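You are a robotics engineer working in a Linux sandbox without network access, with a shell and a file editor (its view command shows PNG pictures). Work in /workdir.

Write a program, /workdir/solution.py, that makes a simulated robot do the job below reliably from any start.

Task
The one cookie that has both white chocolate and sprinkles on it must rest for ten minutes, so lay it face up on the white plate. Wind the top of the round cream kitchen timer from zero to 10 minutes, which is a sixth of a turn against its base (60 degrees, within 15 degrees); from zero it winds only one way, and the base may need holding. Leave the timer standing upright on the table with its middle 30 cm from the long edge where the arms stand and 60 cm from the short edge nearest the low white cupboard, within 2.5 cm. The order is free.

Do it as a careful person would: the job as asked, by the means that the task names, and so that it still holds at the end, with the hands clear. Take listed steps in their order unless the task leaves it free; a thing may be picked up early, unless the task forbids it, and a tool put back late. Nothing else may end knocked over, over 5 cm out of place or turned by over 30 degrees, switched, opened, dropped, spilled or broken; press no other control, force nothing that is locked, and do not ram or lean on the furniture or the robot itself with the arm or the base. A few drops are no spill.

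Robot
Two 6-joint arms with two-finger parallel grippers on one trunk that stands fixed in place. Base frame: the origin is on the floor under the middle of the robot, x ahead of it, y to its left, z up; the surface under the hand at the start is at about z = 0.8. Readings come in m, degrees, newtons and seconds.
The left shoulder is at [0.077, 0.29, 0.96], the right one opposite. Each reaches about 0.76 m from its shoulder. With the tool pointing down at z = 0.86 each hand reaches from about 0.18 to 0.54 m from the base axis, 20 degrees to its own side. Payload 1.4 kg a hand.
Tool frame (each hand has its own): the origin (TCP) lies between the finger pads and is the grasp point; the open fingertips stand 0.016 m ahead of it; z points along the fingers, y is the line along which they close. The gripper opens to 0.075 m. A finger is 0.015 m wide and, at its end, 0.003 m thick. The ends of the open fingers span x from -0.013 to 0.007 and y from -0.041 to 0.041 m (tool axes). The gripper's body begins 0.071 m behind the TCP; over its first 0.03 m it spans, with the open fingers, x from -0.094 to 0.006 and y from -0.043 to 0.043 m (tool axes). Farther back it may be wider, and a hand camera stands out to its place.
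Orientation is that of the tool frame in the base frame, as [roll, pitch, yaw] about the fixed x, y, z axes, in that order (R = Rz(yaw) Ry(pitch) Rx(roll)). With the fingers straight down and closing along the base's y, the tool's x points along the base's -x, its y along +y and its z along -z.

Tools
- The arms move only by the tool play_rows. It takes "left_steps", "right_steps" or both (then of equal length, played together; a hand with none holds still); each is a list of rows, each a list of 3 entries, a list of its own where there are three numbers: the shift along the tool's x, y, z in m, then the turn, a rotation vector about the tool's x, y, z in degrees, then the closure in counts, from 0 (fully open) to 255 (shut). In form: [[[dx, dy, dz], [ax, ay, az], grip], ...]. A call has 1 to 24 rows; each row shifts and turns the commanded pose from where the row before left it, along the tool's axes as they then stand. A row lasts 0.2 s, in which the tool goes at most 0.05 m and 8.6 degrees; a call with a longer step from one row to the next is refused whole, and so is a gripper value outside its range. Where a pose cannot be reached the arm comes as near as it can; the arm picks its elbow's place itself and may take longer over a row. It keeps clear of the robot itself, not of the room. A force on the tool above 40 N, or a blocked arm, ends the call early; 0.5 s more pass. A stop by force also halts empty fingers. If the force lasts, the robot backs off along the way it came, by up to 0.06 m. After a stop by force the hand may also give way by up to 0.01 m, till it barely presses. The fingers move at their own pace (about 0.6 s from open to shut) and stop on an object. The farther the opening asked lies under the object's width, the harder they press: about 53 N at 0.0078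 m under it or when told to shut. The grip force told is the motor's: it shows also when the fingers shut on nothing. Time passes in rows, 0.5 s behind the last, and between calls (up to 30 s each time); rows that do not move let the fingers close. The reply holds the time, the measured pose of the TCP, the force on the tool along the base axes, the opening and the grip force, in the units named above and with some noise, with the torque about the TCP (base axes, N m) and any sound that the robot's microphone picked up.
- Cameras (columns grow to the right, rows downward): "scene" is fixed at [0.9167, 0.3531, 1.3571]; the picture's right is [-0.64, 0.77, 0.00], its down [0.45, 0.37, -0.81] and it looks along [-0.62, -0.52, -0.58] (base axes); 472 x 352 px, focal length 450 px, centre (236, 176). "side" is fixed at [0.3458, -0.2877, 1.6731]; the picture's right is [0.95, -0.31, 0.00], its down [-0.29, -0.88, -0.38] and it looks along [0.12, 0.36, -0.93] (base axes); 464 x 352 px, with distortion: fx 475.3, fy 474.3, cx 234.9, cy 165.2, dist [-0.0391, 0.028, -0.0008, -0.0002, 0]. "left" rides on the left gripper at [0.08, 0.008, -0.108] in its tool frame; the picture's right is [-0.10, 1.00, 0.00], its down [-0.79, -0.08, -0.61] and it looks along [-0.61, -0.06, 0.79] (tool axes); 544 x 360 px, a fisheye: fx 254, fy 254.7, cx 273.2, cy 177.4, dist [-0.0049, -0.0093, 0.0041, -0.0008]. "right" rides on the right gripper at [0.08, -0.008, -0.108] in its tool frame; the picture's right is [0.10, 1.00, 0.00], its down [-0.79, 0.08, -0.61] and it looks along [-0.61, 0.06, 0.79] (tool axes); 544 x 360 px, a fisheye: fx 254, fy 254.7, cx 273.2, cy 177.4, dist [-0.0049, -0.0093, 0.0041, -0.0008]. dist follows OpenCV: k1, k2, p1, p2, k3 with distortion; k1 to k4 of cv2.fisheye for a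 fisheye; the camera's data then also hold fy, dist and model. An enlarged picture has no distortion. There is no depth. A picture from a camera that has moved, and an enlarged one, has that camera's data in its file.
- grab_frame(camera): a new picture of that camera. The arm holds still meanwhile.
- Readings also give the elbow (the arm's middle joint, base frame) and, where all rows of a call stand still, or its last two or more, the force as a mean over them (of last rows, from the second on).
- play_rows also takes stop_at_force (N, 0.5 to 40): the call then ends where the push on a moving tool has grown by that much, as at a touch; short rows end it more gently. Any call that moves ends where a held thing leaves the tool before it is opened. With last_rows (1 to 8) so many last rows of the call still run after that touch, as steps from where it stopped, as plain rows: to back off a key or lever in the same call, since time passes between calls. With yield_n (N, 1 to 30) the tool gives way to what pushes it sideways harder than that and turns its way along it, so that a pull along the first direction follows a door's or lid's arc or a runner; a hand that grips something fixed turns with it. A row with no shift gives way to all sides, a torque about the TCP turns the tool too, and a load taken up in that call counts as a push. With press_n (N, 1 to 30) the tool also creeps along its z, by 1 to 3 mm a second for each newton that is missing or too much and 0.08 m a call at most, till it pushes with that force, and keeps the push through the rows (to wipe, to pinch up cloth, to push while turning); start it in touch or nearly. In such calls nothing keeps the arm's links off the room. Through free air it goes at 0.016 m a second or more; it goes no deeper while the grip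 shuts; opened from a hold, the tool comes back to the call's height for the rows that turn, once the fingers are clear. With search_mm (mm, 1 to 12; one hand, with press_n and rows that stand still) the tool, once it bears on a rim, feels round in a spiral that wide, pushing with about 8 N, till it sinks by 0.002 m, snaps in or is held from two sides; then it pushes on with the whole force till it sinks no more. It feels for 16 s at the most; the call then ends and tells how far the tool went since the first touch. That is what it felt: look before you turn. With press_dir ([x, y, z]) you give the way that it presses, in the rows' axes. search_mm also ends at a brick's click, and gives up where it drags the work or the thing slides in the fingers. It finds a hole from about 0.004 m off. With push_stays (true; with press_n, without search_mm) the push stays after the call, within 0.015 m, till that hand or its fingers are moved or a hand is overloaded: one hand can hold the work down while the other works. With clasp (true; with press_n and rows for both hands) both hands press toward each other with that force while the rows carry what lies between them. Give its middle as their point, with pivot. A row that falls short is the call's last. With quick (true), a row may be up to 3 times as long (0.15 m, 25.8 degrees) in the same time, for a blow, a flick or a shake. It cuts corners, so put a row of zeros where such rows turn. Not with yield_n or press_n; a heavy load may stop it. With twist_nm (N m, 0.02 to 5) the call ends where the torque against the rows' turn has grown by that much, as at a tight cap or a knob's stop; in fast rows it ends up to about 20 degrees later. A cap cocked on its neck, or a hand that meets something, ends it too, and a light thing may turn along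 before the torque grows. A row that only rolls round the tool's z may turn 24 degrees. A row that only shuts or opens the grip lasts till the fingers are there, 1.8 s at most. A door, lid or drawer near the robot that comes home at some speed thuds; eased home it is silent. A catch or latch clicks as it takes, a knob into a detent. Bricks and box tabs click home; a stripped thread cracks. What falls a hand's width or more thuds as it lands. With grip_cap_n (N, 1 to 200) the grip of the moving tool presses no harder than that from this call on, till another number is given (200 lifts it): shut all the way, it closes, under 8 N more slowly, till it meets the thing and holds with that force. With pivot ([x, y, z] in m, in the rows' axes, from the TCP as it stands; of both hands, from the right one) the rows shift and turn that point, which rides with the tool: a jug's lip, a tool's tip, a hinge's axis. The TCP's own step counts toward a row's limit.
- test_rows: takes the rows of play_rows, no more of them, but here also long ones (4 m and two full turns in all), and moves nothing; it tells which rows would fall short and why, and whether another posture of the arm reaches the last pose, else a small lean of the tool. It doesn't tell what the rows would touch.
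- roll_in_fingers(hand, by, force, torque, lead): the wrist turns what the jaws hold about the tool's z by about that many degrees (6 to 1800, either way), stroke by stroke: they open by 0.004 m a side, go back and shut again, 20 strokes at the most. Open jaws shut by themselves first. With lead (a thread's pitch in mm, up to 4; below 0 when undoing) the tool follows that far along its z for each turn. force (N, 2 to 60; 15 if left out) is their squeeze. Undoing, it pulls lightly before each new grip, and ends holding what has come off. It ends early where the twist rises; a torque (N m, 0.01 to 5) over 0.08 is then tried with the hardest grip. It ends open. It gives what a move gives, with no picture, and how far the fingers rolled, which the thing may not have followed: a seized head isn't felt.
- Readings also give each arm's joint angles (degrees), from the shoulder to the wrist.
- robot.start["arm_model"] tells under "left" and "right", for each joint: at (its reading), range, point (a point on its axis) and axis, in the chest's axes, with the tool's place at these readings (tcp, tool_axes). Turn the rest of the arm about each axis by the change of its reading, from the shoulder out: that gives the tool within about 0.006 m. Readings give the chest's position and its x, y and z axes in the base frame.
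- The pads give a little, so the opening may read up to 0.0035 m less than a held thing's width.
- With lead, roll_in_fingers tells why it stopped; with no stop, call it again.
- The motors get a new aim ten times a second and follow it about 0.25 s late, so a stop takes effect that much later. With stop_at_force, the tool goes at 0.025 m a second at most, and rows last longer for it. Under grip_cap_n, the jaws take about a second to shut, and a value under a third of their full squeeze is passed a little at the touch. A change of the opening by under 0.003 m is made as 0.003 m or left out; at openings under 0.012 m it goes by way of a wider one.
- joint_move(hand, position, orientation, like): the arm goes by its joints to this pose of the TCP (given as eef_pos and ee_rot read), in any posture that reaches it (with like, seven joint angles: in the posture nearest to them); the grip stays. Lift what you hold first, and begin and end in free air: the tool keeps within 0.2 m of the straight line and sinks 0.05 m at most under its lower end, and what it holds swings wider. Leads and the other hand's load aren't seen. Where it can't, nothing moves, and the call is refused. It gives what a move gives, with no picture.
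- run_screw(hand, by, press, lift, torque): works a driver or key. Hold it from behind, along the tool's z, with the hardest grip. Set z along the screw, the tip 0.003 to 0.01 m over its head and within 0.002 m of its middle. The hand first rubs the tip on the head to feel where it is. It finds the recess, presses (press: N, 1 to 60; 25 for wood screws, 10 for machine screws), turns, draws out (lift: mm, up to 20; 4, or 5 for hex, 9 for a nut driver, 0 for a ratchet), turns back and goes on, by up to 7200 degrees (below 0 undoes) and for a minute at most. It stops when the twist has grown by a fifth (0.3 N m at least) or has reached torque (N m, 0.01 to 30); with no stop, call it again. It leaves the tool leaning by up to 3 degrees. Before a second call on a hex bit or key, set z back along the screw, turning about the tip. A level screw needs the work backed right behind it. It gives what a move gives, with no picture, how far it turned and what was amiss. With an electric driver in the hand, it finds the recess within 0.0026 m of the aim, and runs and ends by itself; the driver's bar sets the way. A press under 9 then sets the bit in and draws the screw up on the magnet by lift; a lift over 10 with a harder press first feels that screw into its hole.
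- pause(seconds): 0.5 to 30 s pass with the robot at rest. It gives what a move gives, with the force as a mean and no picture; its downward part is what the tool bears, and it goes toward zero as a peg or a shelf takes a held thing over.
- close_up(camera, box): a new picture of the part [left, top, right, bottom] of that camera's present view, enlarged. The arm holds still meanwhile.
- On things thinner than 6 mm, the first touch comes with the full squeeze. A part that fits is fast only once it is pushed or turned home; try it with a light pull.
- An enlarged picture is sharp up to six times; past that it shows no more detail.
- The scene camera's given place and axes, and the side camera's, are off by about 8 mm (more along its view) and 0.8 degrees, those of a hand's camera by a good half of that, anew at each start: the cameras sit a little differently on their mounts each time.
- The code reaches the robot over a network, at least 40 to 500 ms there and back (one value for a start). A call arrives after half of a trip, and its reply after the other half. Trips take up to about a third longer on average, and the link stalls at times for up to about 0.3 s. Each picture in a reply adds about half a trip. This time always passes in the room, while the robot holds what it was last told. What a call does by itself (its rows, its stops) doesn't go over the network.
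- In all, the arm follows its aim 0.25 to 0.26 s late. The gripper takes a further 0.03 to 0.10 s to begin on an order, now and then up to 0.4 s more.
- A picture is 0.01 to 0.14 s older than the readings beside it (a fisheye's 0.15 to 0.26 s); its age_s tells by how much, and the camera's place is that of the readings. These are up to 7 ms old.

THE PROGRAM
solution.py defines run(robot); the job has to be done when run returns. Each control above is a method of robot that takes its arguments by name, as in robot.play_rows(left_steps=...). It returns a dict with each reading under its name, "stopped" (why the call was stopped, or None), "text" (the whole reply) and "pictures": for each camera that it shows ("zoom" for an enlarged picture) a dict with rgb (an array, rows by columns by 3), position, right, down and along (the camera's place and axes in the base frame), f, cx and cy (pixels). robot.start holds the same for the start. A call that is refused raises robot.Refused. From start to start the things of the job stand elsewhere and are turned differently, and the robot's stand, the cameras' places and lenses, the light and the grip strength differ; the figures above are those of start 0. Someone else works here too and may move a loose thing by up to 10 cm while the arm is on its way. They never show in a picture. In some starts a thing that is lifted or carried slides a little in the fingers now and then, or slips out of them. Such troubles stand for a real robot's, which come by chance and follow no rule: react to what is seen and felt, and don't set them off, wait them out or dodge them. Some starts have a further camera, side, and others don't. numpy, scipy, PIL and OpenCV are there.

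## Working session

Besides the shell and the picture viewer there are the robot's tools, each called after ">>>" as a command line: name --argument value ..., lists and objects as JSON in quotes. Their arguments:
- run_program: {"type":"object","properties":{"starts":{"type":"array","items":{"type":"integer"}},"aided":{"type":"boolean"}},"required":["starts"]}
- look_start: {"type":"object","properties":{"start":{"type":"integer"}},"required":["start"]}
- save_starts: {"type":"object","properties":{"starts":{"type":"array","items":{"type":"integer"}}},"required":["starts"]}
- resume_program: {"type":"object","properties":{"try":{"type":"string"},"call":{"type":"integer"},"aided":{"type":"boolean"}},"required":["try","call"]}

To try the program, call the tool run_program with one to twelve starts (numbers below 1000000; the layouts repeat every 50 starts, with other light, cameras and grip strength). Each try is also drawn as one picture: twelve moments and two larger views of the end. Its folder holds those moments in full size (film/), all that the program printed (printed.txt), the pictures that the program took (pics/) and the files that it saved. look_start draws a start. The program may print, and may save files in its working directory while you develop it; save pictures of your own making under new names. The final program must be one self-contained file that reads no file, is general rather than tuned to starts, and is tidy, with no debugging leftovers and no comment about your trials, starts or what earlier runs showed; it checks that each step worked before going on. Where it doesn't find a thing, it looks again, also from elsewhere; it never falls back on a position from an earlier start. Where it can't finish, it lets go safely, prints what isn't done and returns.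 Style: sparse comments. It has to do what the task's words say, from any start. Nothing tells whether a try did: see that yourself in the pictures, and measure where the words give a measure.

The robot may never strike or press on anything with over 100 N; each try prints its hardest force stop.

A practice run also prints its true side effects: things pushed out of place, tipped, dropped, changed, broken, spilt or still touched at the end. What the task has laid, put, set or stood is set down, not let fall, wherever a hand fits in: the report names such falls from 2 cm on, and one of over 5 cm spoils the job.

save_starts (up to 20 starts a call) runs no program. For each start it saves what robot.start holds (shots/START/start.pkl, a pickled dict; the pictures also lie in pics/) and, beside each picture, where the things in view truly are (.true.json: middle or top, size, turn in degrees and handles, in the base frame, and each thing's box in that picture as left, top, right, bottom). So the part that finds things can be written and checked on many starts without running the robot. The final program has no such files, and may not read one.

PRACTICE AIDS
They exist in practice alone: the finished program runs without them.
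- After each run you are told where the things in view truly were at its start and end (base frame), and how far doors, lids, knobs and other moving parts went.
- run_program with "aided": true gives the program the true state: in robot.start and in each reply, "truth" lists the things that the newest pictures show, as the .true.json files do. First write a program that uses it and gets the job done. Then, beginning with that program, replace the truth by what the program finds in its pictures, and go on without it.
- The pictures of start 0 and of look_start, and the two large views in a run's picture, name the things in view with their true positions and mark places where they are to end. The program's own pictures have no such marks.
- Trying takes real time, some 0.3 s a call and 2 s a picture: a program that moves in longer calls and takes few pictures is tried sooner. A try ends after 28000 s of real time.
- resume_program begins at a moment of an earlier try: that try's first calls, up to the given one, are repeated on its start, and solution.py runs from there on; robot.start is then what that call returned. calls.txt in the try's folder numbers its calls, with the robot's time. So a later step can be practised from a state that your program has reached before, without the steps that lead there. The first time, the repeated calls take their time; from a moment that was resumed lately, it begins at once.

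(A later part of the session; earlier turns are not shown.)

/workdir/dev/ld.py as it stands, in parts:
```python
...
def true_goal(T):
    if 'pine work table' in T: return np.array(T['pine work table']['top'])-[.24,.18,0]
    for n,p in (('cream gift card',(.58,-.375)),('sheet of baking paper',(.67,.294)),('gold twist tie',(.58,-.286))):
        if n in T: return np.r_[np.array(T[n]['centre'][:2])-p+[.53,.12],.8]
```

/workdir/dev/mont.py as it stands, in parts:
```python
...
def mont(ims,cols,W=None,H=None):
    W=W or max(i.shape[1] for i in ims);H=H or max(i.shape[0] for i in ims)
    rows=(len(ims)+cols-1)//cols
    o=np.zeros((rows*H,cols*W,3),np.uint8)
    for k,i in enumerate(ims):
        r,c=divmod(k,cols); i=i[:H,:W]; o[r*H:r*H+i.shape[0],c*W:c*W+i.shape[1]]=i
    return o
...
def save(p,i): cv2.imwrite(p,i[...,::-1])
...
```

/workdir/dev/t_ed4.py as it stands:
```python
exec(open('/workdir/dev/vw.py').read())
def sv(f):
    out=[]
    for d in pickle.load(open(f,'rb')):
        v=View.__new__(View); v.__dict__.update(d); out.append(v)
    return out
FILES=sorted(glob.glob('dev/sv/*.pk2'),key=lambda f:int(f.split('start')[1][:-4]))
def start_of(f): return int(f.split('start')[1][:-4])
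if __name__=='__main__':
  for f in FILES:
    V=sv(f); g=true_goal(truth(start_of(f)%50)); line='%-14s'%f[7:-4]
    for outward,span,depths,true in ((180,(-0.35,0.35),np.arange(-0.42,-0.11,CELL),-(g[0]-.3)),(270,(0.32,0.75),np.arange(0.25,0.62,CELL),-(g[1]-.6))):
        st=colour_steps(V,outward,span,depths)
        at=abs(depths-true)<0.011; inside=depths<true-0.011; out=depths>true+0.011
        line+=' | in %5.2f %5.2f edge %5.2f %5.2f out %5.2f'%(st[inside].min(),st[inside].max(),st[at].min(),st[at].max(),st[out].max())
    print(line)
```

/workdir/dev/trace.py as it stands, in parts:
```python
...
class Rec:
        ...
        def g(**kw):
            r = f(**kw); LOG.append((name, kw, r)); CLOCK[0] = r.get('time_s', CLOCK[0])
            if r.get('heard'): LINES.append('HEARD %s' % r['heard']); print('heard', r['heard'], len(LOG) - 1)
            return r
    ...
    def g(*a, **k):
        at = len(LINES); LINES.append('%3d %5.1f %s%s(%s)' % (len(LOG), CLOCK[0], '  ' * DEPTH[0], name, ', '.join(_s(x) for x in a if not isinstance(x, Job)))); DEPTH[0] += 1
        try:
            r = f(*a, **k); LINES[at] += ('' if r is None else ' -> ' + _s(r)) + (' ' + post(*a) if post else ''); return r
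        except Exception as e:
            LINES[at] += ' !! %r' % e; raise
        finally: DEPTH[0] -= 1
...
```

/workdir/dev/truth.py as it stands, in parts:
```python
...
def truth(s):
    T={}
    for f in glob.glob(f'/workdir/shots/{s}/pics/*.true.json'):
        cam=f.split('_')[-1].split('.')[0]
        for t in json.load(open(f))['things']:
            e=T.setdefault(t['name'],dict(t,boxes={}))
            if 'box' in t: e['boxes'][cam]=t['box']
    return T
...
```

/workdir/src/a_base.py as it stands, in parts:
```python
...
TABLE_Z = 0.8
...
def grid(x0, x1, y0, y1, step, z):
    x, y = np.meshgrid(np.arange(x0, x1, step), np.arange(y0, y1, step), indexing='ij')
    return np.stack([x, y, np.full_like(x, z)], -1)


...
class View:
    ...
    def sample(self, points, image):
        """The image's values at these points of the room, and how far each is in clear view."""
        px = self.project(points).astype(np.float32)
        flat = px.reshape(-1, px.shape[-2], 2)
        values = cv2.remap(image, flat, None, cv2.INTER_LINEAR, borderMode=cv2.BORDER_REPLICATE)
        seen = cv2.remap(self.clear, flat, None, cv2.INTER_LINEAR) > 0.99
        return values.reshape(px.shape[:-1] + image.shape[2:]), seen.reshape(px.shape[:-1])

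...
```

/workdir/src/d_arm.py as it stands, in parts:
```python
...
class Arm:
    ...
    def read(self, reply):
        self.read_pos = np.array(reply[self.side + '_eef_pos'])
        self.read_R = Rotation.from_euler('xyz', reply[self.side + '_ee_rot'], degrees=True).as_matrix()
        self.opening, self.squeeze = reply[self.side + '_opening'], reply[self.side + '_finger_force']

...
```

View /workdir/view/m100.png

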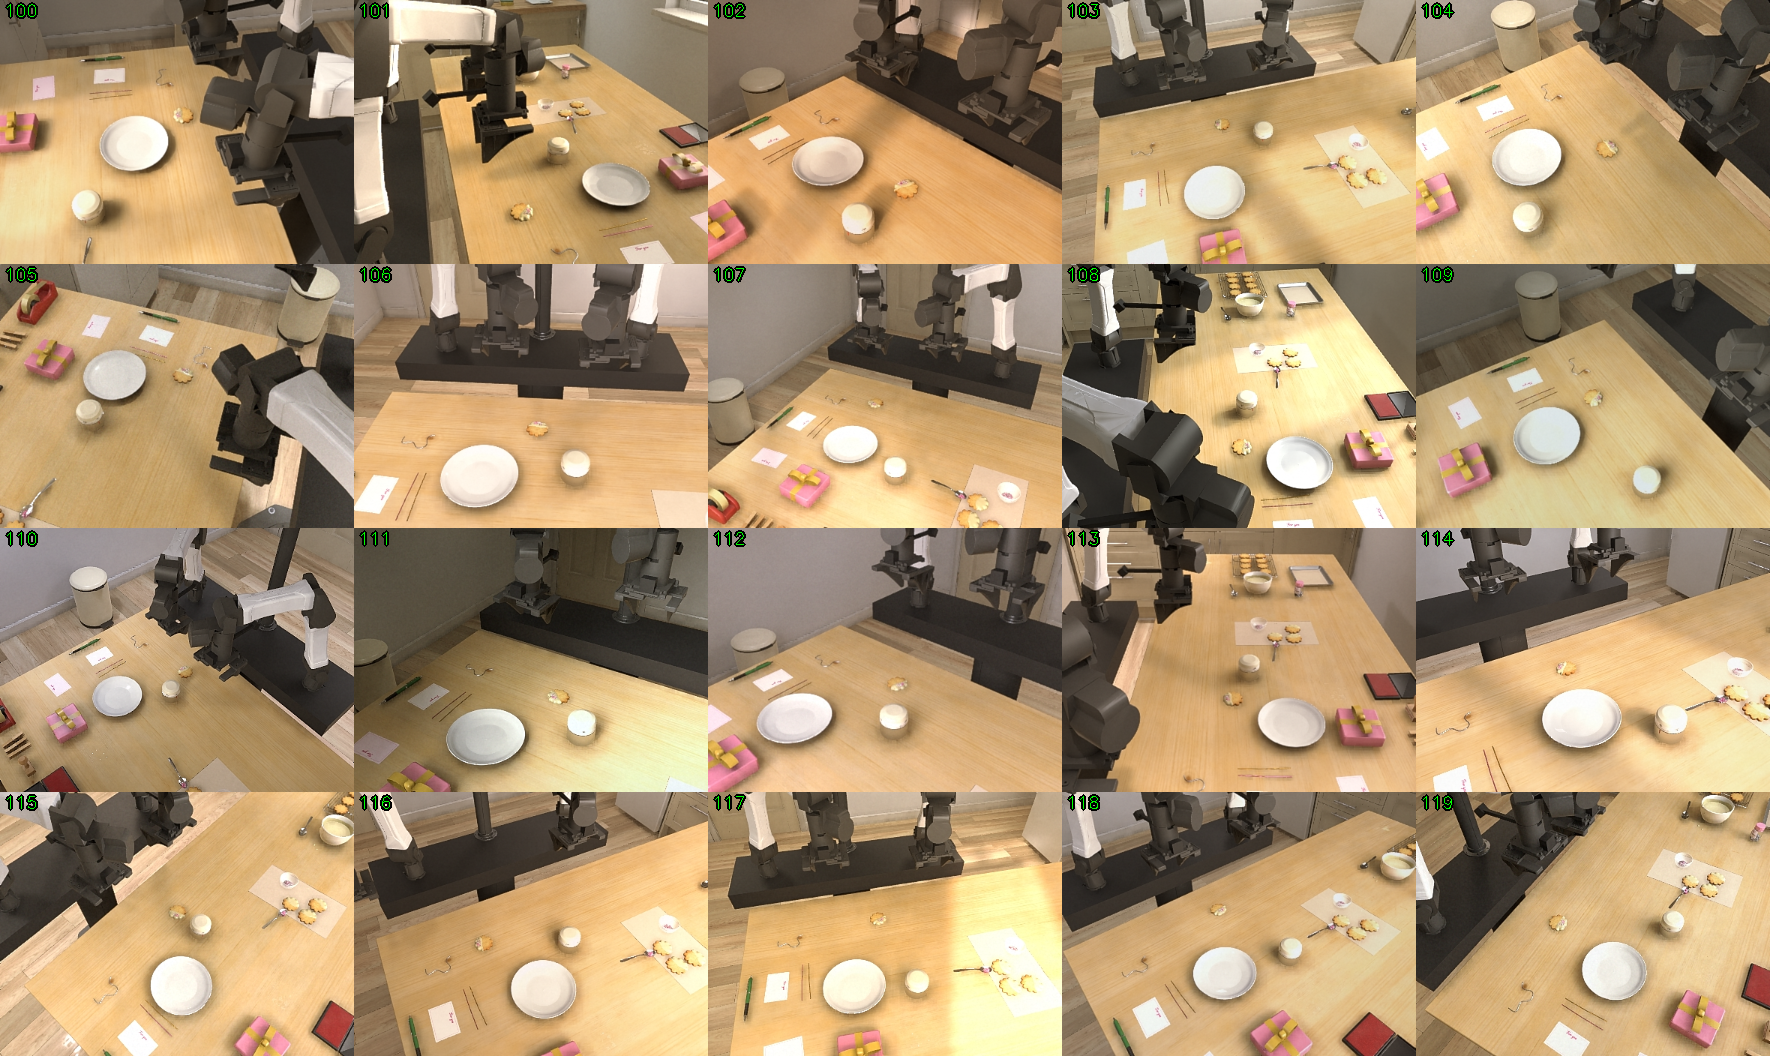

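```bash
cd /workdir && python -c "import matplotlib; print(matplotlib.__version__)"; cat > dev/t_ed5.py <<'EOF'
__name__='x'
exec(open('/workdir/dev/t_ed4.py').read())
ims=[]
for run in ('049_start54','049_start57','049_start56','049_start60','043_start20','049_start58'):
    V=sv(f'dev/sv/{run}.pk2'); g=true_goal(truth(int(run.split('start')[1])%50)); e=g[0]-.3
    pts=grid(e-0.09,e+0.07,-0.35,0.35,0.001,TABLE_Z)
    col=[]
    for k in (0,3,6):
        c,seen=V[k].sample(pts,V[k].rgb); col.append((c*seen[...,None])[::-1,::-1])
    ims.append(lab(np.vstack(col),run))
save('view/ed.png',mont(ims,2))
EOF
python dev/t_ed5.py
```

```text
Traceback (most recent call last):
  File "<string>", line 1, in <module>
    import matplotlib; print(matplotlib.__version__)
    ^^^^^^^^^^^^^^^^^
ModuleNotFoundError: No module named 'matplotlib'
Traceback (most recent call last):
  File "/workdir/dev/t_ed5.py", line 5, in <module>
    V=sv(f'dev/sv/{run}.pk2'); g=true_goal(truth(int(run.split('start')[1])%50)); e=g[0]-.3
  File "<string>", line 4, in sv
FileNotFoundError: [Errno 2] No such file or directory: 'dev/sv/049_start60.pk2'
```

View /workdir/view/ed.png

```text
The path /workdir/view/ed.png does not exist. Please provide a valid path.
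```

```bash
cd /workdir && wc -l src/*.py && cat src/a_base.py src/b_reg.py
```

```text
  111 src/a_base.py
  113 src/b_reg.py
  209 src/c_find.py
  214 src/d_arm.py
  483 src/e_job.py
 1130 total
"""Lays the sprinkled cookie on the plate, stands the timer at its place and winds it to ten minutes."""
import collections
import contextlib
import copy
import itertools
import math

import cv2
import numpy as np
from scipy.optimize import least_squares, minimize
from scipy.spatial.transform import Rotation

UP = np.array([0.0, 0.0, 1.0])
TABLE_Z = 0.8
CELL = 0.0015


def unit(v):
    return v / np.linalg.norm(v, axis=-1, keepdims=True)


def turn(rotvec):
    return Rotation.from_rotvec(rotvec).as_matrix()


def rotvec(R):
    return Rotation.from_matrix(R).as_rotvec()


def wrap(degrees):
    return (degrees + 180) % 360 - 180


def toward(degrees):
    a = np.radians(degrees)
    return np.stack([np.cos(a), np.sin(a), np.zeros_like(a)], -1)


def azimuth(v):
    return np.degrees(np.arctan2(v[..., 1], v[..., 0]))


def apart(a, b):
    return np.linalg.norm((a - b)[..., :2], axis=-1)


def blur(image, sigma):
    return cv2.GaussianBlur(image, (0, 0), sigma)


def grid(x0, x1, y0, y1, step, z):
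    x, y = np.meshgrid(np.arange(x0, x1, step), np.arange(y0, y1, step), indexing='ij')
    return np.stack([x, y, np.full_like(x, z)], -1)


def tool_axes(heading, tilt):
    """Fingers closing level, leaning from straight down toward the heading (degrees)."""
    return Rotation.from_euler('yz', [-tilt, heading], degrees=True).as_matrix() @ np.diag([-1.0, 1.0, -1.0])


class View:
    """A picture with its camera. `clear` is 1 where the robot does not hide the room."""

    def __init__(self, pic, camera):
        self.camera, self.rgb = camera, pic['rgb']
        self.clear = np.ones(self.rgb.shape[:2], np.float32)
        self.pos = np.array(pic['position'], float)
        self.pivot = self.pos
        u, _, vt = np.linalg.svd(np.array([pic['right'], pic['down'], pic['along']], float).T)
        self.R = self.given_R = u @ vt
        self.f = np.array([pic['f'], pic.get('fy', pic['f'])], float)
        self.centre = np.array([pic['cx'], pic['cy']]) - 0.5
        self.model = pic.get('model')
        self.dist = np.array(pic.get('dist', []), float)

    def moved(self, error):
        """The view turned by error[:3] about its pivot and shifted by error[3:]."""
        view, Q = copy.copy(self), turn(error[:3])
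        view.R, view.pivot = Q @ self.R, self.pivot + error[3:]
        view.pos = view.pivot + Q @ (self.pos - self.pivot)
        return view

    def project(self, points):
        q = (points - self.pos) @ self.R
        r = np.maximum(np.hypot(q[..., 0], q[..., 1]), 1e-9)
        angle = np.arctan2(r, q[..., 2])
        if self.model == 'fisheye':
            ok, out = angle < 1.1, angle * np.polyval(np.r_[self.dist[::-1], 1], angle ** 2)
        else:
            ok, out = angle < 0.9, np.tan(np.minimum(angle, 0.9))
            if self.model:
                out = out * np.polyval(np.r_[self.dist[[4, 1, 0]], 1], out ** 2)
        return np.where(ok[..., None], q[..., :2] * (out / r)[..., None] * self.f + self.centre, -1e4)

    def sample(self, points, image):
        """The image's values at these points of the room, and how far each is in clear view."""
        px = self.project(points).astype(np.float32)
        flat = px.reshape(-1, px.shape[-2], 2)
        values = cv2.remap(image, flat, None, cv2.INTER_LINEAR, borderMode=cv2.BORDER_REPLICATE)
        seen = cv2.remap(self.clear, flat, None, cv2.INTER_LINEAR) > 0.99
        return values.reshape(px.shape[:-1] + image.shape[2:]), seen.reshape(px.shape[:-1])

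    def land(self, rays):
        """Where rays, given in the camera's axes, meet the table."""
        d = rays @ self.R.T
        return self.pos + d * ((TABLE_Z - self.pos[2]) / np.minimum(d[:, 2], -1e-3))[:, None]

    def blurriness(self, points):
        """The length of a pixel on a level surface at these points."""
        ray = points - self.pos
        return (ray ** 2).sum(-1) / (abs(ray[..., 2]) * self.f[0] + 1e-6)


# The arms and cameras are read some degrees wrong, so pictures are tied together by the table's grain.

SHEET = grid(0.10, 0.92, -0.60, 0.60, CELL, TABLE_Z)


def grain(view):
    """The table top's fine pattern as seen from straight above, and a weight for each cell."""
    shade, seen = view.sample(SHEET, np.log(view.rgb[..., 1:].astype(np.float32).mean(-1) + 8))
    coarse = view.blurriness(SHEET)
    mask = (seen & (coarse < 0.006)).astype(np.float32)

    def smooth(image, sigma):
        return blur(image * mask, sigma) / (blur(mask, sigma) + 1e-4)

    fine = smooth(shade, 0.9) - smooth(shade, 4)
    fine /= np.sqrt(smooth(fine ** 2, 5)) + 0.003
    return fine * mask, mask / (1 + (coarse / CELL) ** 2).astype(np.float32)


def match_patches(a, b, reach, stride=20):
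    """Places that look alike in two grains: the points in a, those in b, and how firmly each pair holds."""
    half = np.array([14, 24])
    shared = np.ones(SHEET.shape[:2], bool)
    for _, weight in (a, b):
        shared &= cv2.blur((weight > 0).astype(np.float32), (49, 29)) > 0.8
    found = []
    for i, j in itertools.product(*(range(h + reach, n - h - reach, stride) for h, n in zip(half, shared.shape))):
        if not shared[i, j]:
            continue
        (i0, j0), (i1, j1) = (i, j) - half, (i, j) + half + 1
        score = cv2.matchTemplate(b[0][i0 - reach:i1 + reach, j0 - reach:j1 + reach], a[0][i0:i1, j0:j1],
                                  cv2.TM_CCOEFF_NORMED)
        u, v = np.unravel_index(score.argmax(), score.shape)
        if score[u, v] < 0.45 or min(u, v) == 0 or max(u, v) == 2 * reach:
            continue
        w = score[u - 1:u + 2, v - 1:v + 2].astype(float)
        cross = (w[0, 2] + w[2, 0] - w[2, 2] - w[0, 0]) / 4
        curve = np.array([[2 * w[1, 1] - w[0, 1] - w[2, 1], cross], [cross, 2 * w[1, 1] - w[1, 0] - w[1, 2]]])
        if np.linalg.det(curve) > 1e-6:
            step = np.clip(np.linalg.solve(curve, [w[2, 1] - w[0, 1], w[1, 2] - w[1, 0]]) / 2, -1, 1)
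            shift = np.r_[step + (u - reach, v - reach), 0] * CELL
            firmness = np.linalg.cholesky(curve / (1.05 - w[1, 1])).T * 3 / CELL
            found.append((SHEET[i, j], SHEET[i, j] + shift, firmness))
    return [np.array(column) for column in zip(*found)]


def rays_to(view, points):
    return (points - view.pos) @ view.R


def misfit(a, b, firmness):
    return np.einsum('nij,nj->ni', firmness, (a - b)[:, :2])


def tolerant(errors, scale):
    """Residuals whose squares sum to a Cauchy loss, so that false matches count for little."""
    size = (errors ** 2).sum(1) / scale ** 2 + 1e-12
    return (errors * np.sqrt(np.log1p(size) / size)[:, None]).ravel()


def register(view, pattern, error, reaches, spread):
    """The error of a view's pose that lays its grain on the pattern, and how many patches then agree."""
    agree = 0
    for reach in reaches:
        now = view.moved(error)
        found = match_patches(grain(now), pattern, reach)
        if not found:
            break
        rays = rays_to(now, found[0])

        def errors(e):
            return misfit(view.moved(e).land(rays), *found[1:])

        for scale in (reach, reach / 3, 1):
            error = least_squares(lambda e: np.r_[tolerant(errors(e), scale), e / spread], error,
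                                  x_scale=spread, ftol=1e-4).x
        agree = int((np.linalg.norm(errors(error), axis=1) < 2).sum())
    return error, agree


def spread_of(degrees, metres):
    return np.repeat([math.radians(degrees), metres], 3)


def adjust(views, errors, prior):
    """Refines the errors of all views at once, by the patches that any two of them share."""
    for reach in (12, 5):
        now = [v.moved(e) for v, e in zip(views, errors)]
        grains = [grain(v) for v in now]
        ties = []
        for i, j in itertools.combinations(range(len(views)), 2):
            found = match_patches(grains[i], grains[j], reach, 26)
            if found:
                ties.append((i, rays_to(now[i], found[0]), j, rays_to(now[j], found[1]), found[2]))
        height = sum(v.pos[2] - TABLE_Z for v in now)

        def residuals(x, scale):
            x = x.reshape(-1, 6)
            posed = [v.moved(e) for v, e in zip(views, x)]
            gaps = np.concatenate([misfit(posed[i].land(a), posed[j].land(b), w) for i, a, j, b, w in ties])
            return np.r_[tolerant(gaps * height / sum(v.pos[2] - TABLE_Z for v in posed), scale), prior(x)]

        for scale in (reach / 3, 1) if ties else ():
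            errors = least_squares(residuals, np.ravel(errors), args=(scale,), x_scale=0.01, ftol=1e-4).x.reshape(-1, 6)
    return errors


def mosaic(views):
    grains = [grain(v) for v in views]
    weight = sum(w for _, w in grains)
    return sum(g * w for g, w in grains) / (weight + 1e-6), weight
```

```bash
cd /workdir && cat src/c_find.py
```

```text
def logs(view):
    return np.log(view.rgb.astype(np.float32) + 12)


def paleness(view):
    """High on white and cream things, low on the wood, and much the same in light and shade."""
    return logs(view) @ np.float32([-1, 0, 1])


def pinkness(view):
    return logs(view) @ np.float32([1, -2, 1])


def colour_steps(views, outward, span, depths):
    """For lines across the way outward (degrees), at these depths: how much the colour changes all along each."""
    line = np.arange(*span, 0.004)[:, None] * toward(outward + 90) + TABLE_Z * UP
    points = line + depths[:, None, None] * toward(outward)
    steps = []
    for view in views:
        colour, seen = view.sample(points, logs(view))
        seen &= view.blurriness(points) < 0.005
        change = colour[4:] - colour[:-4]
        step = 2 * (change[..., 2] - change[..., 0]) + abs(change[..., 1])
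        steps.append(np.ma.array(step, mask=~(seen[4:] & seen[:-4])))
    steps = np.ma.hstack(steps)
    return np.pad(np.where(steps.count(1) > 60, np.ma.median(steps, 1).filled(0), 0), 2)


def table_corner(views):
    """Where the long edge at the arms meets the short edge to their right, and the table's turn."""
    sides = (180, (-0.35, 0.35), np.arange(-0.42, -0.11, CELL)), (270, (0.32, 0.75), np.arange(0.25, 0.62, CELL))
    trials = {slant: [colour_steps(views, outward + slant, *rest) for outward, *rest in sides]
              for slant in np.arange(-3, 3.1, 0.5)}
    slant = max(trials, key=lambda slant: sum(steps.max() for steps in trials[slant]))
    corner = TABLE_Z * UP
    for (outward, _, depths), steps in zip(sides, trials[slant]):
        first = np.argmax(steps > 0.2)
        if steps[first] <= 0.2:
            return None
        corner = corner + toward(outward + slant) * depths[first + steps[first:first + 4].argmax()]
    return corner, slant


def radii(reach, step):
    k = np.arange(-round(reach / step), round(reach / step) + 1) * step
    return np.meshgrid(k, k, indexing='ij')


def mean_under(values, seen, shape):
    """The mean of the seen values under this shape about each cell; nan where too little is seen."""
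    shape = shape.astype(np.float32) / shape.sum()
    share = cv2.filter2D(seen.astype(np.float32), -1, shape, borderType=cv2.BORDER_CONSTANT)
    total = cv2.filter2D(values * seen, -1, shape, borderType=cv2.BORDER_CONSTANT)
    return np.where(share > 0.5, total / np.maximum(share, 0.5), np.nan)


def peaks(score, points, least, gap):
    score, found = np.nan_to_num(score, nan=-9.0), []
    while score.max() > least and len(found) < 10:
        point = points.reshape(-1, 3)[score.argmax()]
        found.append(np.r_[point[:2], TABLE_Z])
        score[apart(points, point) < gap] = -9
    return found


def pale_discs(view, area, radius, height, least):
    """Places where a disc of this size, at this height, is paler than all that lies round it."""
    step = radius / 14
    points = grid(*area, step, TABLE_Z + height)
    pale, seen = view.sample(points, paleness(view))
    x, y = radii(radius * 1.4, step)
    r, angle = np.hypot(x, y) / radius, np.degrees(np.arctan2(y, x))
    steps = []
    for way in range(0, 360, 45):
        sector = abs(wrap(angle - way)) < 30
        steps.append(mean_under(pale, seen, sector & (r > 0.6) & (r < 0.98))
                     - mean_under(pale, seen, sector & (r > 1.02) & (r < 1.4)))
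    steps = np.sort(np.nan_to_num(steps), 0)
    return peaks(steps[1:6].mean(0), points, least, radius)


def scale_print():
    """The dial's scale, unrolled: rows of 0.5 mm from the top down, a column to each degree."""
    fine = np.zeros((200, 1440), np.float32)

    def row(height):
        return round((SCALE_TOP - height) * 1e4)

    fine[row(0.035):row(0.0338)] = 0.7
    for minute in range(60):
        fine[row(0.039 if minute % 5 else 0.0428):row(0.035), 24 * minute + 58 - 1440:][:, :4] = 0.7
    for minute in (0, 10, 20, 40, 50):
        text = cv2.putText(np.zeros((80, 140), np.uint8), str(minute), (10, 65), cv2.FONT_HERSHEY_SIMPLEX, 2, 255, 9)
        x, y, w, h = cv2.boundingRect(text)
        half = 15 * len(str(minute))
        glyphs = cv2.resize(text[y:y + h, x:x + w], (2 * half, 52), interpolation=cv2.INTER_AREA)
        fine[row(0.0489):row(0.0437), 24 * minute + 60 - half:][:, :2 * half] = glyphs / 255
    fine = np.roll(fine, -58, 1)
    return blur(np.tile(cv2.resize(fine, (360, 40), interpolation=cv2.INTER_AREA), 2), 0.6)[:, :480]


TIMER_RADIUS = 0.031
SCALE_TOP = 0.051
SCALE = scale_print()


def ink(view, point):
    """How much darker than its surroundings each pixel is, at the size of print on a thing at this point."""
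    per_mm = view.f[0] * 0.001 / np.linalg.norm(point - view.pos)
    grey = blur(view.rgb.astype(np.float32).mean(-1), 0.25 * per_mm)
    size = 2 * round(1.5 * per_mm) + 1
    paper = cv2.morphologyEx(grey, cv2.MORPH_CLOSE, cv2.getStructuringElement(cv2.MORPH_ELLIPSE, (size, size)))
    return np.sqrt(np.clip(1 - grey / (paper + 1), 0.01, 0.5))


def unroll(view, image, foot, angles, heights):
    return view.sample(foot + TIMER_RADIUS * toward(angles) + UP * heights[:, None, None], image)[0]


def slide(scale, strip):
    return cv2.matchTemplate(scale, strip, cv2.TM_CCOEFF_NORMED)[0] * (strip.std() > 0.01)


def upright(strip):
    """The ticks and numerals alone, as any dark rim looks like the line under them."""
    return strip - strip.mean(1, keepdims=True)


def fit_timer(view, guess, height_doubt):
    """Lays the printed scale on the picture. Gives the likeness and the middle of the timer's foot."""
    marks = ink(view, guess)
    angles = azimuth(view.pos - guess) + np.arange(-52, 53)

    def strip(foot, play=0):
        return unroll(view, marks, foot, angles, SCALE_TOP - 0.0005 * (np.arange(-play, 40 + play) + 0.5))

    def cost(foot):
        return 0.01 * ((foot[2] - TABLE_Z) / height_doubt) ** 2 - slide(SCALE, strip(foot)).max()

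    def polish(foot):
        ray = unit(foot + UP * 0.04 - view.pos)
        foot = min((foot + ray * k for k in np.arange(-0.07, 0.07, 0.003)), key=cost)
        simplex = foot + np.array([0 * UP, ray * 0.003, across * 0.002, UP * 0.0005])
        foot = minimize(cost, foot, method='Nelder-Mead', options=dict(initial_simplex=simplex, xatol=2e-4, fatol=1e-3)).x
        return np.minimum(slide(SCALE, strip(foot)), slide(upright(SCALE), upright(strip(foot)))).max(), foot

    across, play, trials = unit(np.cross(guess - view.pos, UP)), 56, []
    for side in np.arange(-0.014, 0.0141, 0.002):
        tall = strip(guess + across * side, play)
        scores = np.array([slide(SCALE, tall[k:k + 40]).max() for k in range(2 * play + 1)])
        for _ in range(2):
            k = scores.argmax()
            trials.append((scores[k], guess + across * side + UP * 0.0005 * (play - k)))
            scores[max(k - 12, 0):k + 12] = 0
    trials.sort(key=lambda trial: -trial[0])
    return max((polish(foot) for _, foot in trials[:4]), key=lambda fit: fit[0])


def zero_likeness(view, foot):
    """For each whole degree of bearing, how well the numerals fit with their zero there."""
    first = round(azimuth(view.pos - foot)) - 60
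    strip = unroll(view, ink(view, foot), foot, first + np.arange(121), SCALE_TOP - 0.0005 * (np.arange(30) + 0.5))
    return slide(SCALE[:30], strip)[(first - np.arange(360)) % 360]


def find_mark(view, foot):
    """The bearing of the red mark on the timer's base, if this picture shows it."""
    angles = azimuth(view.pos - foot) + np.arange(-70, 71)
    red = unroll(view, logs(view) @ np.float32([1, -1, 0]), foot, angles, np.arange(0.026, 0.0315, 0.0005))
    red = np.median(red, 0)
    stripe = red[6:-6] - np.maximum(red[:-12], red[12:])
    if stripe.max() > 0.2:
        near = slice(max(stripe.argmax() - 4, 0), stripe.argmax() + 5)
        return wrap(np.average(angles[6:-6][near], weights=stripe[near].clip(0)))
    return None


def cookie_scores(view, area, step, floor):
    """For each place: how plainly it shows a round rim, a chocolate half, and sprinkles on that half."""
    points = grid(*area, step, floor + 0.002)
    colour, seen = view.sample(points, logs(view))
    colour = blur(colour, 0.0007 / step)
    slope = np.sqrt(sum((np.gradient(colour, step * 1000, axis=k) ** 2).sum(-1) for k in (0, 1)))
    edge = np.tanh(slope / 0.08)
    x, y = radii(0.05, step)
    ray = points.mean((0, 1)) - view.pos
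    forward = unit(ray[:2])
    stretch = 1 + min(0.12 * np.linalg.norm(ray[:2]) / abs(ray[2]), 0.35)
    r = np.hypot((x * forward[0] + y * forward[1]) / stretch, x * forward[1] - y * forward[0])
    rim = mean_under(edge, seen, abs(r - 0.0245) < 0.003) - mean_under(edge, seen, abs(r - 0.032) < 0.003)
    pale, seen = view.sample(points + UP * 0.0055, paleness(view))
    pink, _ = view.sample(points + UP * 0.0065, pinkness(view))
    specks = np.sqrt(cv2.cornerMinEigenVal(view.sample(points + UP * 0.0065, logs(view)[..., 1])[0], 3).clip(0))
    topping, out = np.full(rim.shape, -9.0), np.hypot(x, y)

    def excess(values, here, there):
        return mean_under(values, seen, here) - mean_under(values, seen, there)

    for way in toward(np.arange(0, 360, 30)):
        ahead = x * way[0] + y * way[1]
        heap = np.hypot(x - 0.014 * way[0], y - 0.014 * way[1]) < 0.007
        bare, dipped = (out < 0.021) & (ahead < -0.002), (out < 0.022) & (ahead > 0.007) & ~heap
        beside = (abs(out - 0.037) < 0.005) & (ahead < 0)
        signs = (excess(pale, dipped, bare), 1.5 * excess(pink, heap, dipped), 6 * excess(specks, heap, bare),
                 2 * excess(pale, beside, bare) + 0.16)
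        topping = np.fmax(topping, np.min(signs, 0))
    return points, rim, topping
```

```bash
cd /workdir && cat src/d_arm.py
```

```text
class Blocked(Exception):
    """A step cannot be done as things stand."""


class Setback(Exception):
    """A step went wrong, and can be tried again after a new look."""


OPEN, STEP_DOWN = 0.075, 0.005
FINGERTIPS = np.array([[0.005, -0.039, 0.016], [0.005, 0.039, 0.016]])

# The open hand as balls: x, y, z in the tool's frame and the radius, in mm.
HAND = np.array([(x, side * y, z, r) for side in (-1, 1) for x, y, z, r in (
    (-1, 39, 10, 7), (-6, 42, -4, 10), (-12, 48, -20, 15), (-15, 55, -48, 20), (-45, 52, -48, 22), (-80, 40, -68, 22),
    (-45, 15, -100, 45))] + [(-45, 0, -155, 35), (-110, 0, -180, 45), (40, 0, -110, 22), (85, 0, -126, 16)]) / 1000


def clearance(pos, R, things):
    """The least gap from the open hand to these cylinders (foot, radius, height), or from its camera to the table."""
    balls = pos + HAND[:, :3] @ R.T
    gaps = [np.hypot((apart(balls, foot) - radius).clip(0), (balls[:, 2] - TABLE_Z - height).clip(0)) - HAND[:, 3]
            for foot, radius, height in things]
    return np.min(gaps, initial=balls[-1, 2] - TABLE_Z - HAND[-1, 3])


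class Arm:
    """Moves in true poses: the read ones, corrected by joint offsets that are learnt from the hand's pictures."""

    def __init__(self, robot, side):
        self.robot, self.side, self.sign = robot, side, 1 if side == 'left' else -1
        model, chest = robot.start['arm_model'][side], np.array(robot.start['chest position'])
        points, axes = chest + model['point'], np.array(model['axis'])
        self.limits = np.array(model['range'])[[1, 3, 4, 5, 6]]
        self.foot, self.shoulder_out = np.r_[points[0, :2], points[1, 2]], apart(points[1], points[0])
        upper, fore = points[3] - points[1], points[4] - points[3]
        self.upper, self.fore = np.linalg.norm(upper), np.linalg.norm(fore)
        self.crook = model['at'][3] - math.degrees(math.acos(unit(upper) @ unit(fore)))
        wrist = points[6] + axes[6] * ((points[5] - points[6]) @ axes[6])
        self.link = np.linalg.norm(wrist - points[4])
        self.wrist = np.array(model['tool_axes']) @ (wrist - chest - model['tcp'])
        self.grip, self.mount, self.clear = 0, np.zeros(3), None
        self.samples, self.offsets, self.rest = [], np.zeros(6), np.zeros(6)
        self.read(robot.start)

    def read(self, reply):
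        self.read_pos = np.array(reply[self.side + '_eef_pos'])
        self.read_R = Rotation.from_euler('xyz', reply[self.side + '_ee_rot'], degrees=True).as_matrix()
        self.opening, self.squeeze = reply[self.side + '_opening'], reply[self.side + '_finger_force']

    def posture(self, pos, R):
        """The room to the nearest limit (degrees, or 2.5 mm of reach), and how each joint would move this pose."""
        wrist = pos + R @ self.wrist
        out = toward(azimuth(wrist - self.foot))
        across, z = np.cross(UP, out), R[:, 2]
        pitch = math.atan2(-z[2], z @ out)
        shoulder = self.foot + out * self.shoulder_out
        knuckle = wrist - self.link * (math.cos(pitch) * out - math.sin(pitch) * UP)
        span = knuckle - shoulder
        cosine = (span @ span - self.upper ** 2 - self.fore ** 2) / (2 * self.upper * self.fore)
        bend = math.acos(np.clip(cosine, -1, 1))
        lean = math.atan2(span @ out, span[2]) - math.atan2(self.fore * math.sin(bend),
                                                            self.upper + self.fore * math.cos(bend))
        elbow = shoulder + self.upper * (math.sin(lean) * out + math.cos(lean) * UP)
        swivel = -math.sin(pitch) * out - math.cos(pitch) * UP
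        roll = math.atan2(R[:, 0] @ np.cross(z, swivel), R[:, 0] @ swivel)
        angles = np.degrees([lean, bend, pitch - lean - bend, math.asin(z @ across), roll])
        angles += [0, self.crook, 90 - self.crook, 90, 0]
        spare = self.upper + self.fore - np.linalg.norm(span)
        room = min(*(angles - self.limits[:, 0]), *(self.limits[:, 1] - angles), spare / 0.0025)
        axes = np.array([UP, across, across, across, swivel, z])
        levers = pos - np.array([self.foot, shoulder, elbow, knuckle, wrist, wrist])
        return room, np.hstack([axes, np.cross(axes, levers)]).T

    def room(self, pos, R):
        return self.posture(pos - self.rest[3:], R)[0]

    def levers(self):
        return self.posture(self.read_pos, self.read_R)[1]

    def learn(self, levers, error):
        self.samples.append((levers, error))
        self.offsets, rests = fit_offsets(self.samples)
        self.rest = rests[-1]

    def error(self):
        return self.levers() @ self.offsets + self.rest

    def pose(self):
        error = self.error()
        return self.read_pos + error[3:], turn(error[:3]) @ self.read_R

    def play(self, rows, **options):
        for first in range(0, len(rows), 24):
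            reply = self.robot.play_rows(**{self.side + '_steps': rows[first:first + 24]}, **options)
            self.read(reply)
            if reply['stopped']:
                raise Setback(f'the {self.side} arm was stopped: {reply["stopped"]}')

    def move(self, pos, R, step=0.04, spin=7.0):
        """Adds the way from the present pose to the command, so a push is kept. Gives how far the hand fell short."""
        error = self.error()
        for _ in range(4):
            error = self.posture(pos - error[3:], turn(-error[:3]) @ R)[1] @ self.offsets + self.rest
        shift, twist = pos - error[3:] - self.read_pos, rotvec(self.read_R.T @ turn(-error[:3]) @ R)
        n = math.ceil(max(3, np.linalg.norm(shift) / step, math.degrees(np.linalg.norm(twist)) / spin))
        self.play([[(shift / n @ self.read_R @ turn(twist * k / n)).tolist(), np.degrees(twist / n).tolist(), self.grip]
                   for k in range(n)])
        now, now_R = self.pose()
        return np.r_[rotvec(R @ now_R.T), pos - now]

    def settle(self, pos, R, within=0.002, **pace):
        """Moves there and makes up for what friction in the joints has held back."""
        for _ in range(4):
            now, now_R = self.pose()
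            if np.linalg.norm(pos - now) < within and np.linalg.norm(rotvec(R @ now_R.T)) < within / 0.08:
                break
            self.move(pos, R, **pace)

    def shift(self, by, step=0.01):
        pos, R = self.pose()
        self.move(pos + by, R, step)

    def glide(self, pos, R):
        """Moves in short legs, each of which makes up for the sag of the last."""
        start, start_R = self.pose()
        twist = rotvec(R @ start_R.T)
        legs = math.ceil(max(apart(pos, start) / 0.06, np.linalg.norm(twist) / 0.6, 1))
        for part in np.arange(1, legs + 1) / legs:
            self.move(start + (pos - start) * part, turn(twist * part) @ start_R, 0.015, 6)

    def touch_down(self, pos, R):
        """Lowers the hand to about this pose, till it is borne, and eases the push again."""
        held, sliding = 0.0, False
        for _ in range(24):
            before, before_R = self.pose()
            if before[2] < pos[2] - 0.012:
                return
            if held and sliding:
                self.move(before - UP * STEP_DOWN, before_R)
            else:
                self.move(np.r_[pos[:2], before[2] - STEP_DOWN], R)
            sunk = before[2] - self.pose()[0][2]
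            held = held + STEP_DOWN - sunk if sunk < 0.4 * STEP_DOWN else 0.0
            sliding |= sunk > 0.7 * STEP_DOWN
            expected = sliding and before[2] < pos[2] + 0.004
            if held > (0.006 if expected else 0.018):  # joint friction alone can hold the hand for a while
                return self.shift(UP * held)

    def fingers(self, opening, cap=200):
        self.grip = int(np.clip(255 * (1 - opening / OPEN), 0, 255))
        self.play([[[0, 0, 0], [0, 0, 0], self.grip]] * (1 if opening else 4), grip_cap_n=cap)

    def pinch(self, widest, narrowest):
        """Feels its way in by millimetres till the fingers just hold, as shutting under a cap overshoots."""
        for width in np.arange(widest, narrowest, -0.001):
            self.fingers(width + 0.007)
            self.fingers(width + 0.003)
            self.fingers(self.opening - 0.0023)  # made as 3 mm, so jaws that stop short don't bite again
            if self.squeeze > 2.5:
                break

    def holding(self):
        return self.squeeze > 1.5 and self.opening > 0.04

    def park(self):
        """Goes up and back, out of the scene camera's way."""
        home = np.array([0.21, 0.38 * self.sign, 0.97])
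        pos, R = self.pose()
        if pos[2] < TABLE_Z + 0.09:
            self.move(np.r_[pos[:2] - 0.03 * R[:2, 2], TABLE_Z + 0.11], R, 0.02)
        if np.linalg.norm(pos - home) > 0.04:
            self.move(home, tool_axes(0, 0))

    def picture(self):
        self.read(self.robot.pause(seconds=0.5))
        view = View(self.robot.grab_frame(camera=self.side)['pictures'][self.side], self.side)
        view.pivot, view.tool, view.levers = self.read_pos, self.read_R, self.levers()
        return view

    def mounted(self, view):
        view.pos, view.clear = view.pos + view.tool @ self.mount, self.clear
        return view

    def find_mount(self, views):
        """Finds how the camera sits on the hand from the fingertips, which are dark in all its pictures."""
        view = views[0]
        red = np.max([v.rgb[..., 0] for v in views], 0)
        dark = (red < 0.6 * np.percentile(red[:len(red) // 2], 60)).astype(np.uint8)
        self.clear = cv2.erode(1 - dark, np.ones((7, 7))).astype(np.float32)
        tips = view.pivot + FINGERTIPS @ view.tool.T
        middle, level = view.project(tips).mean(0).astype(int)
        parts = cv2.connectedComponents(dark[level - 60:level + 100])[1]
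        seen = []
        for left in (middle - 120, middle):
            part = parts[:, left:left + 120]
            rows, columns = np.nonzero(part == np.bincount(part[110:].ravel(), minlength=2)[1:].argmax() + 1)
            if len(rows):
                seen.append([left + columns[rows <= rows.min() + 1].mean(), level - 60.5 + rows.min()])
        if len(seen) == 2:
            fit = least_squares(lambda m: np.r_[(view.project(tips - view.tool @ m) - seen).ravel(), m * 50],
                                np.zeros(3), x_scale=0.001)
            if fit.cost < 8:
                self.mount = fit.x


def fit_offsets(samples):
    """The joint offsets that best explain these errors of the tool's pose, and what they leave of each."""
    weight = 1 / spread_of(0.3, 0.002)
    rows = np.vstack([levers * weight[:, None] for levers, _ in samples] + [np.eye(6) / math.radians(3)])
    wanted = np.concatenate([error * weight for _, error in samples] + [np.zeros(6)])
    offsets = np.linalg.lstsq(rows, wanted, rcond=None)[0]
    return offsets, np.array([error - levers @ offsets for levers, error in samples])
```

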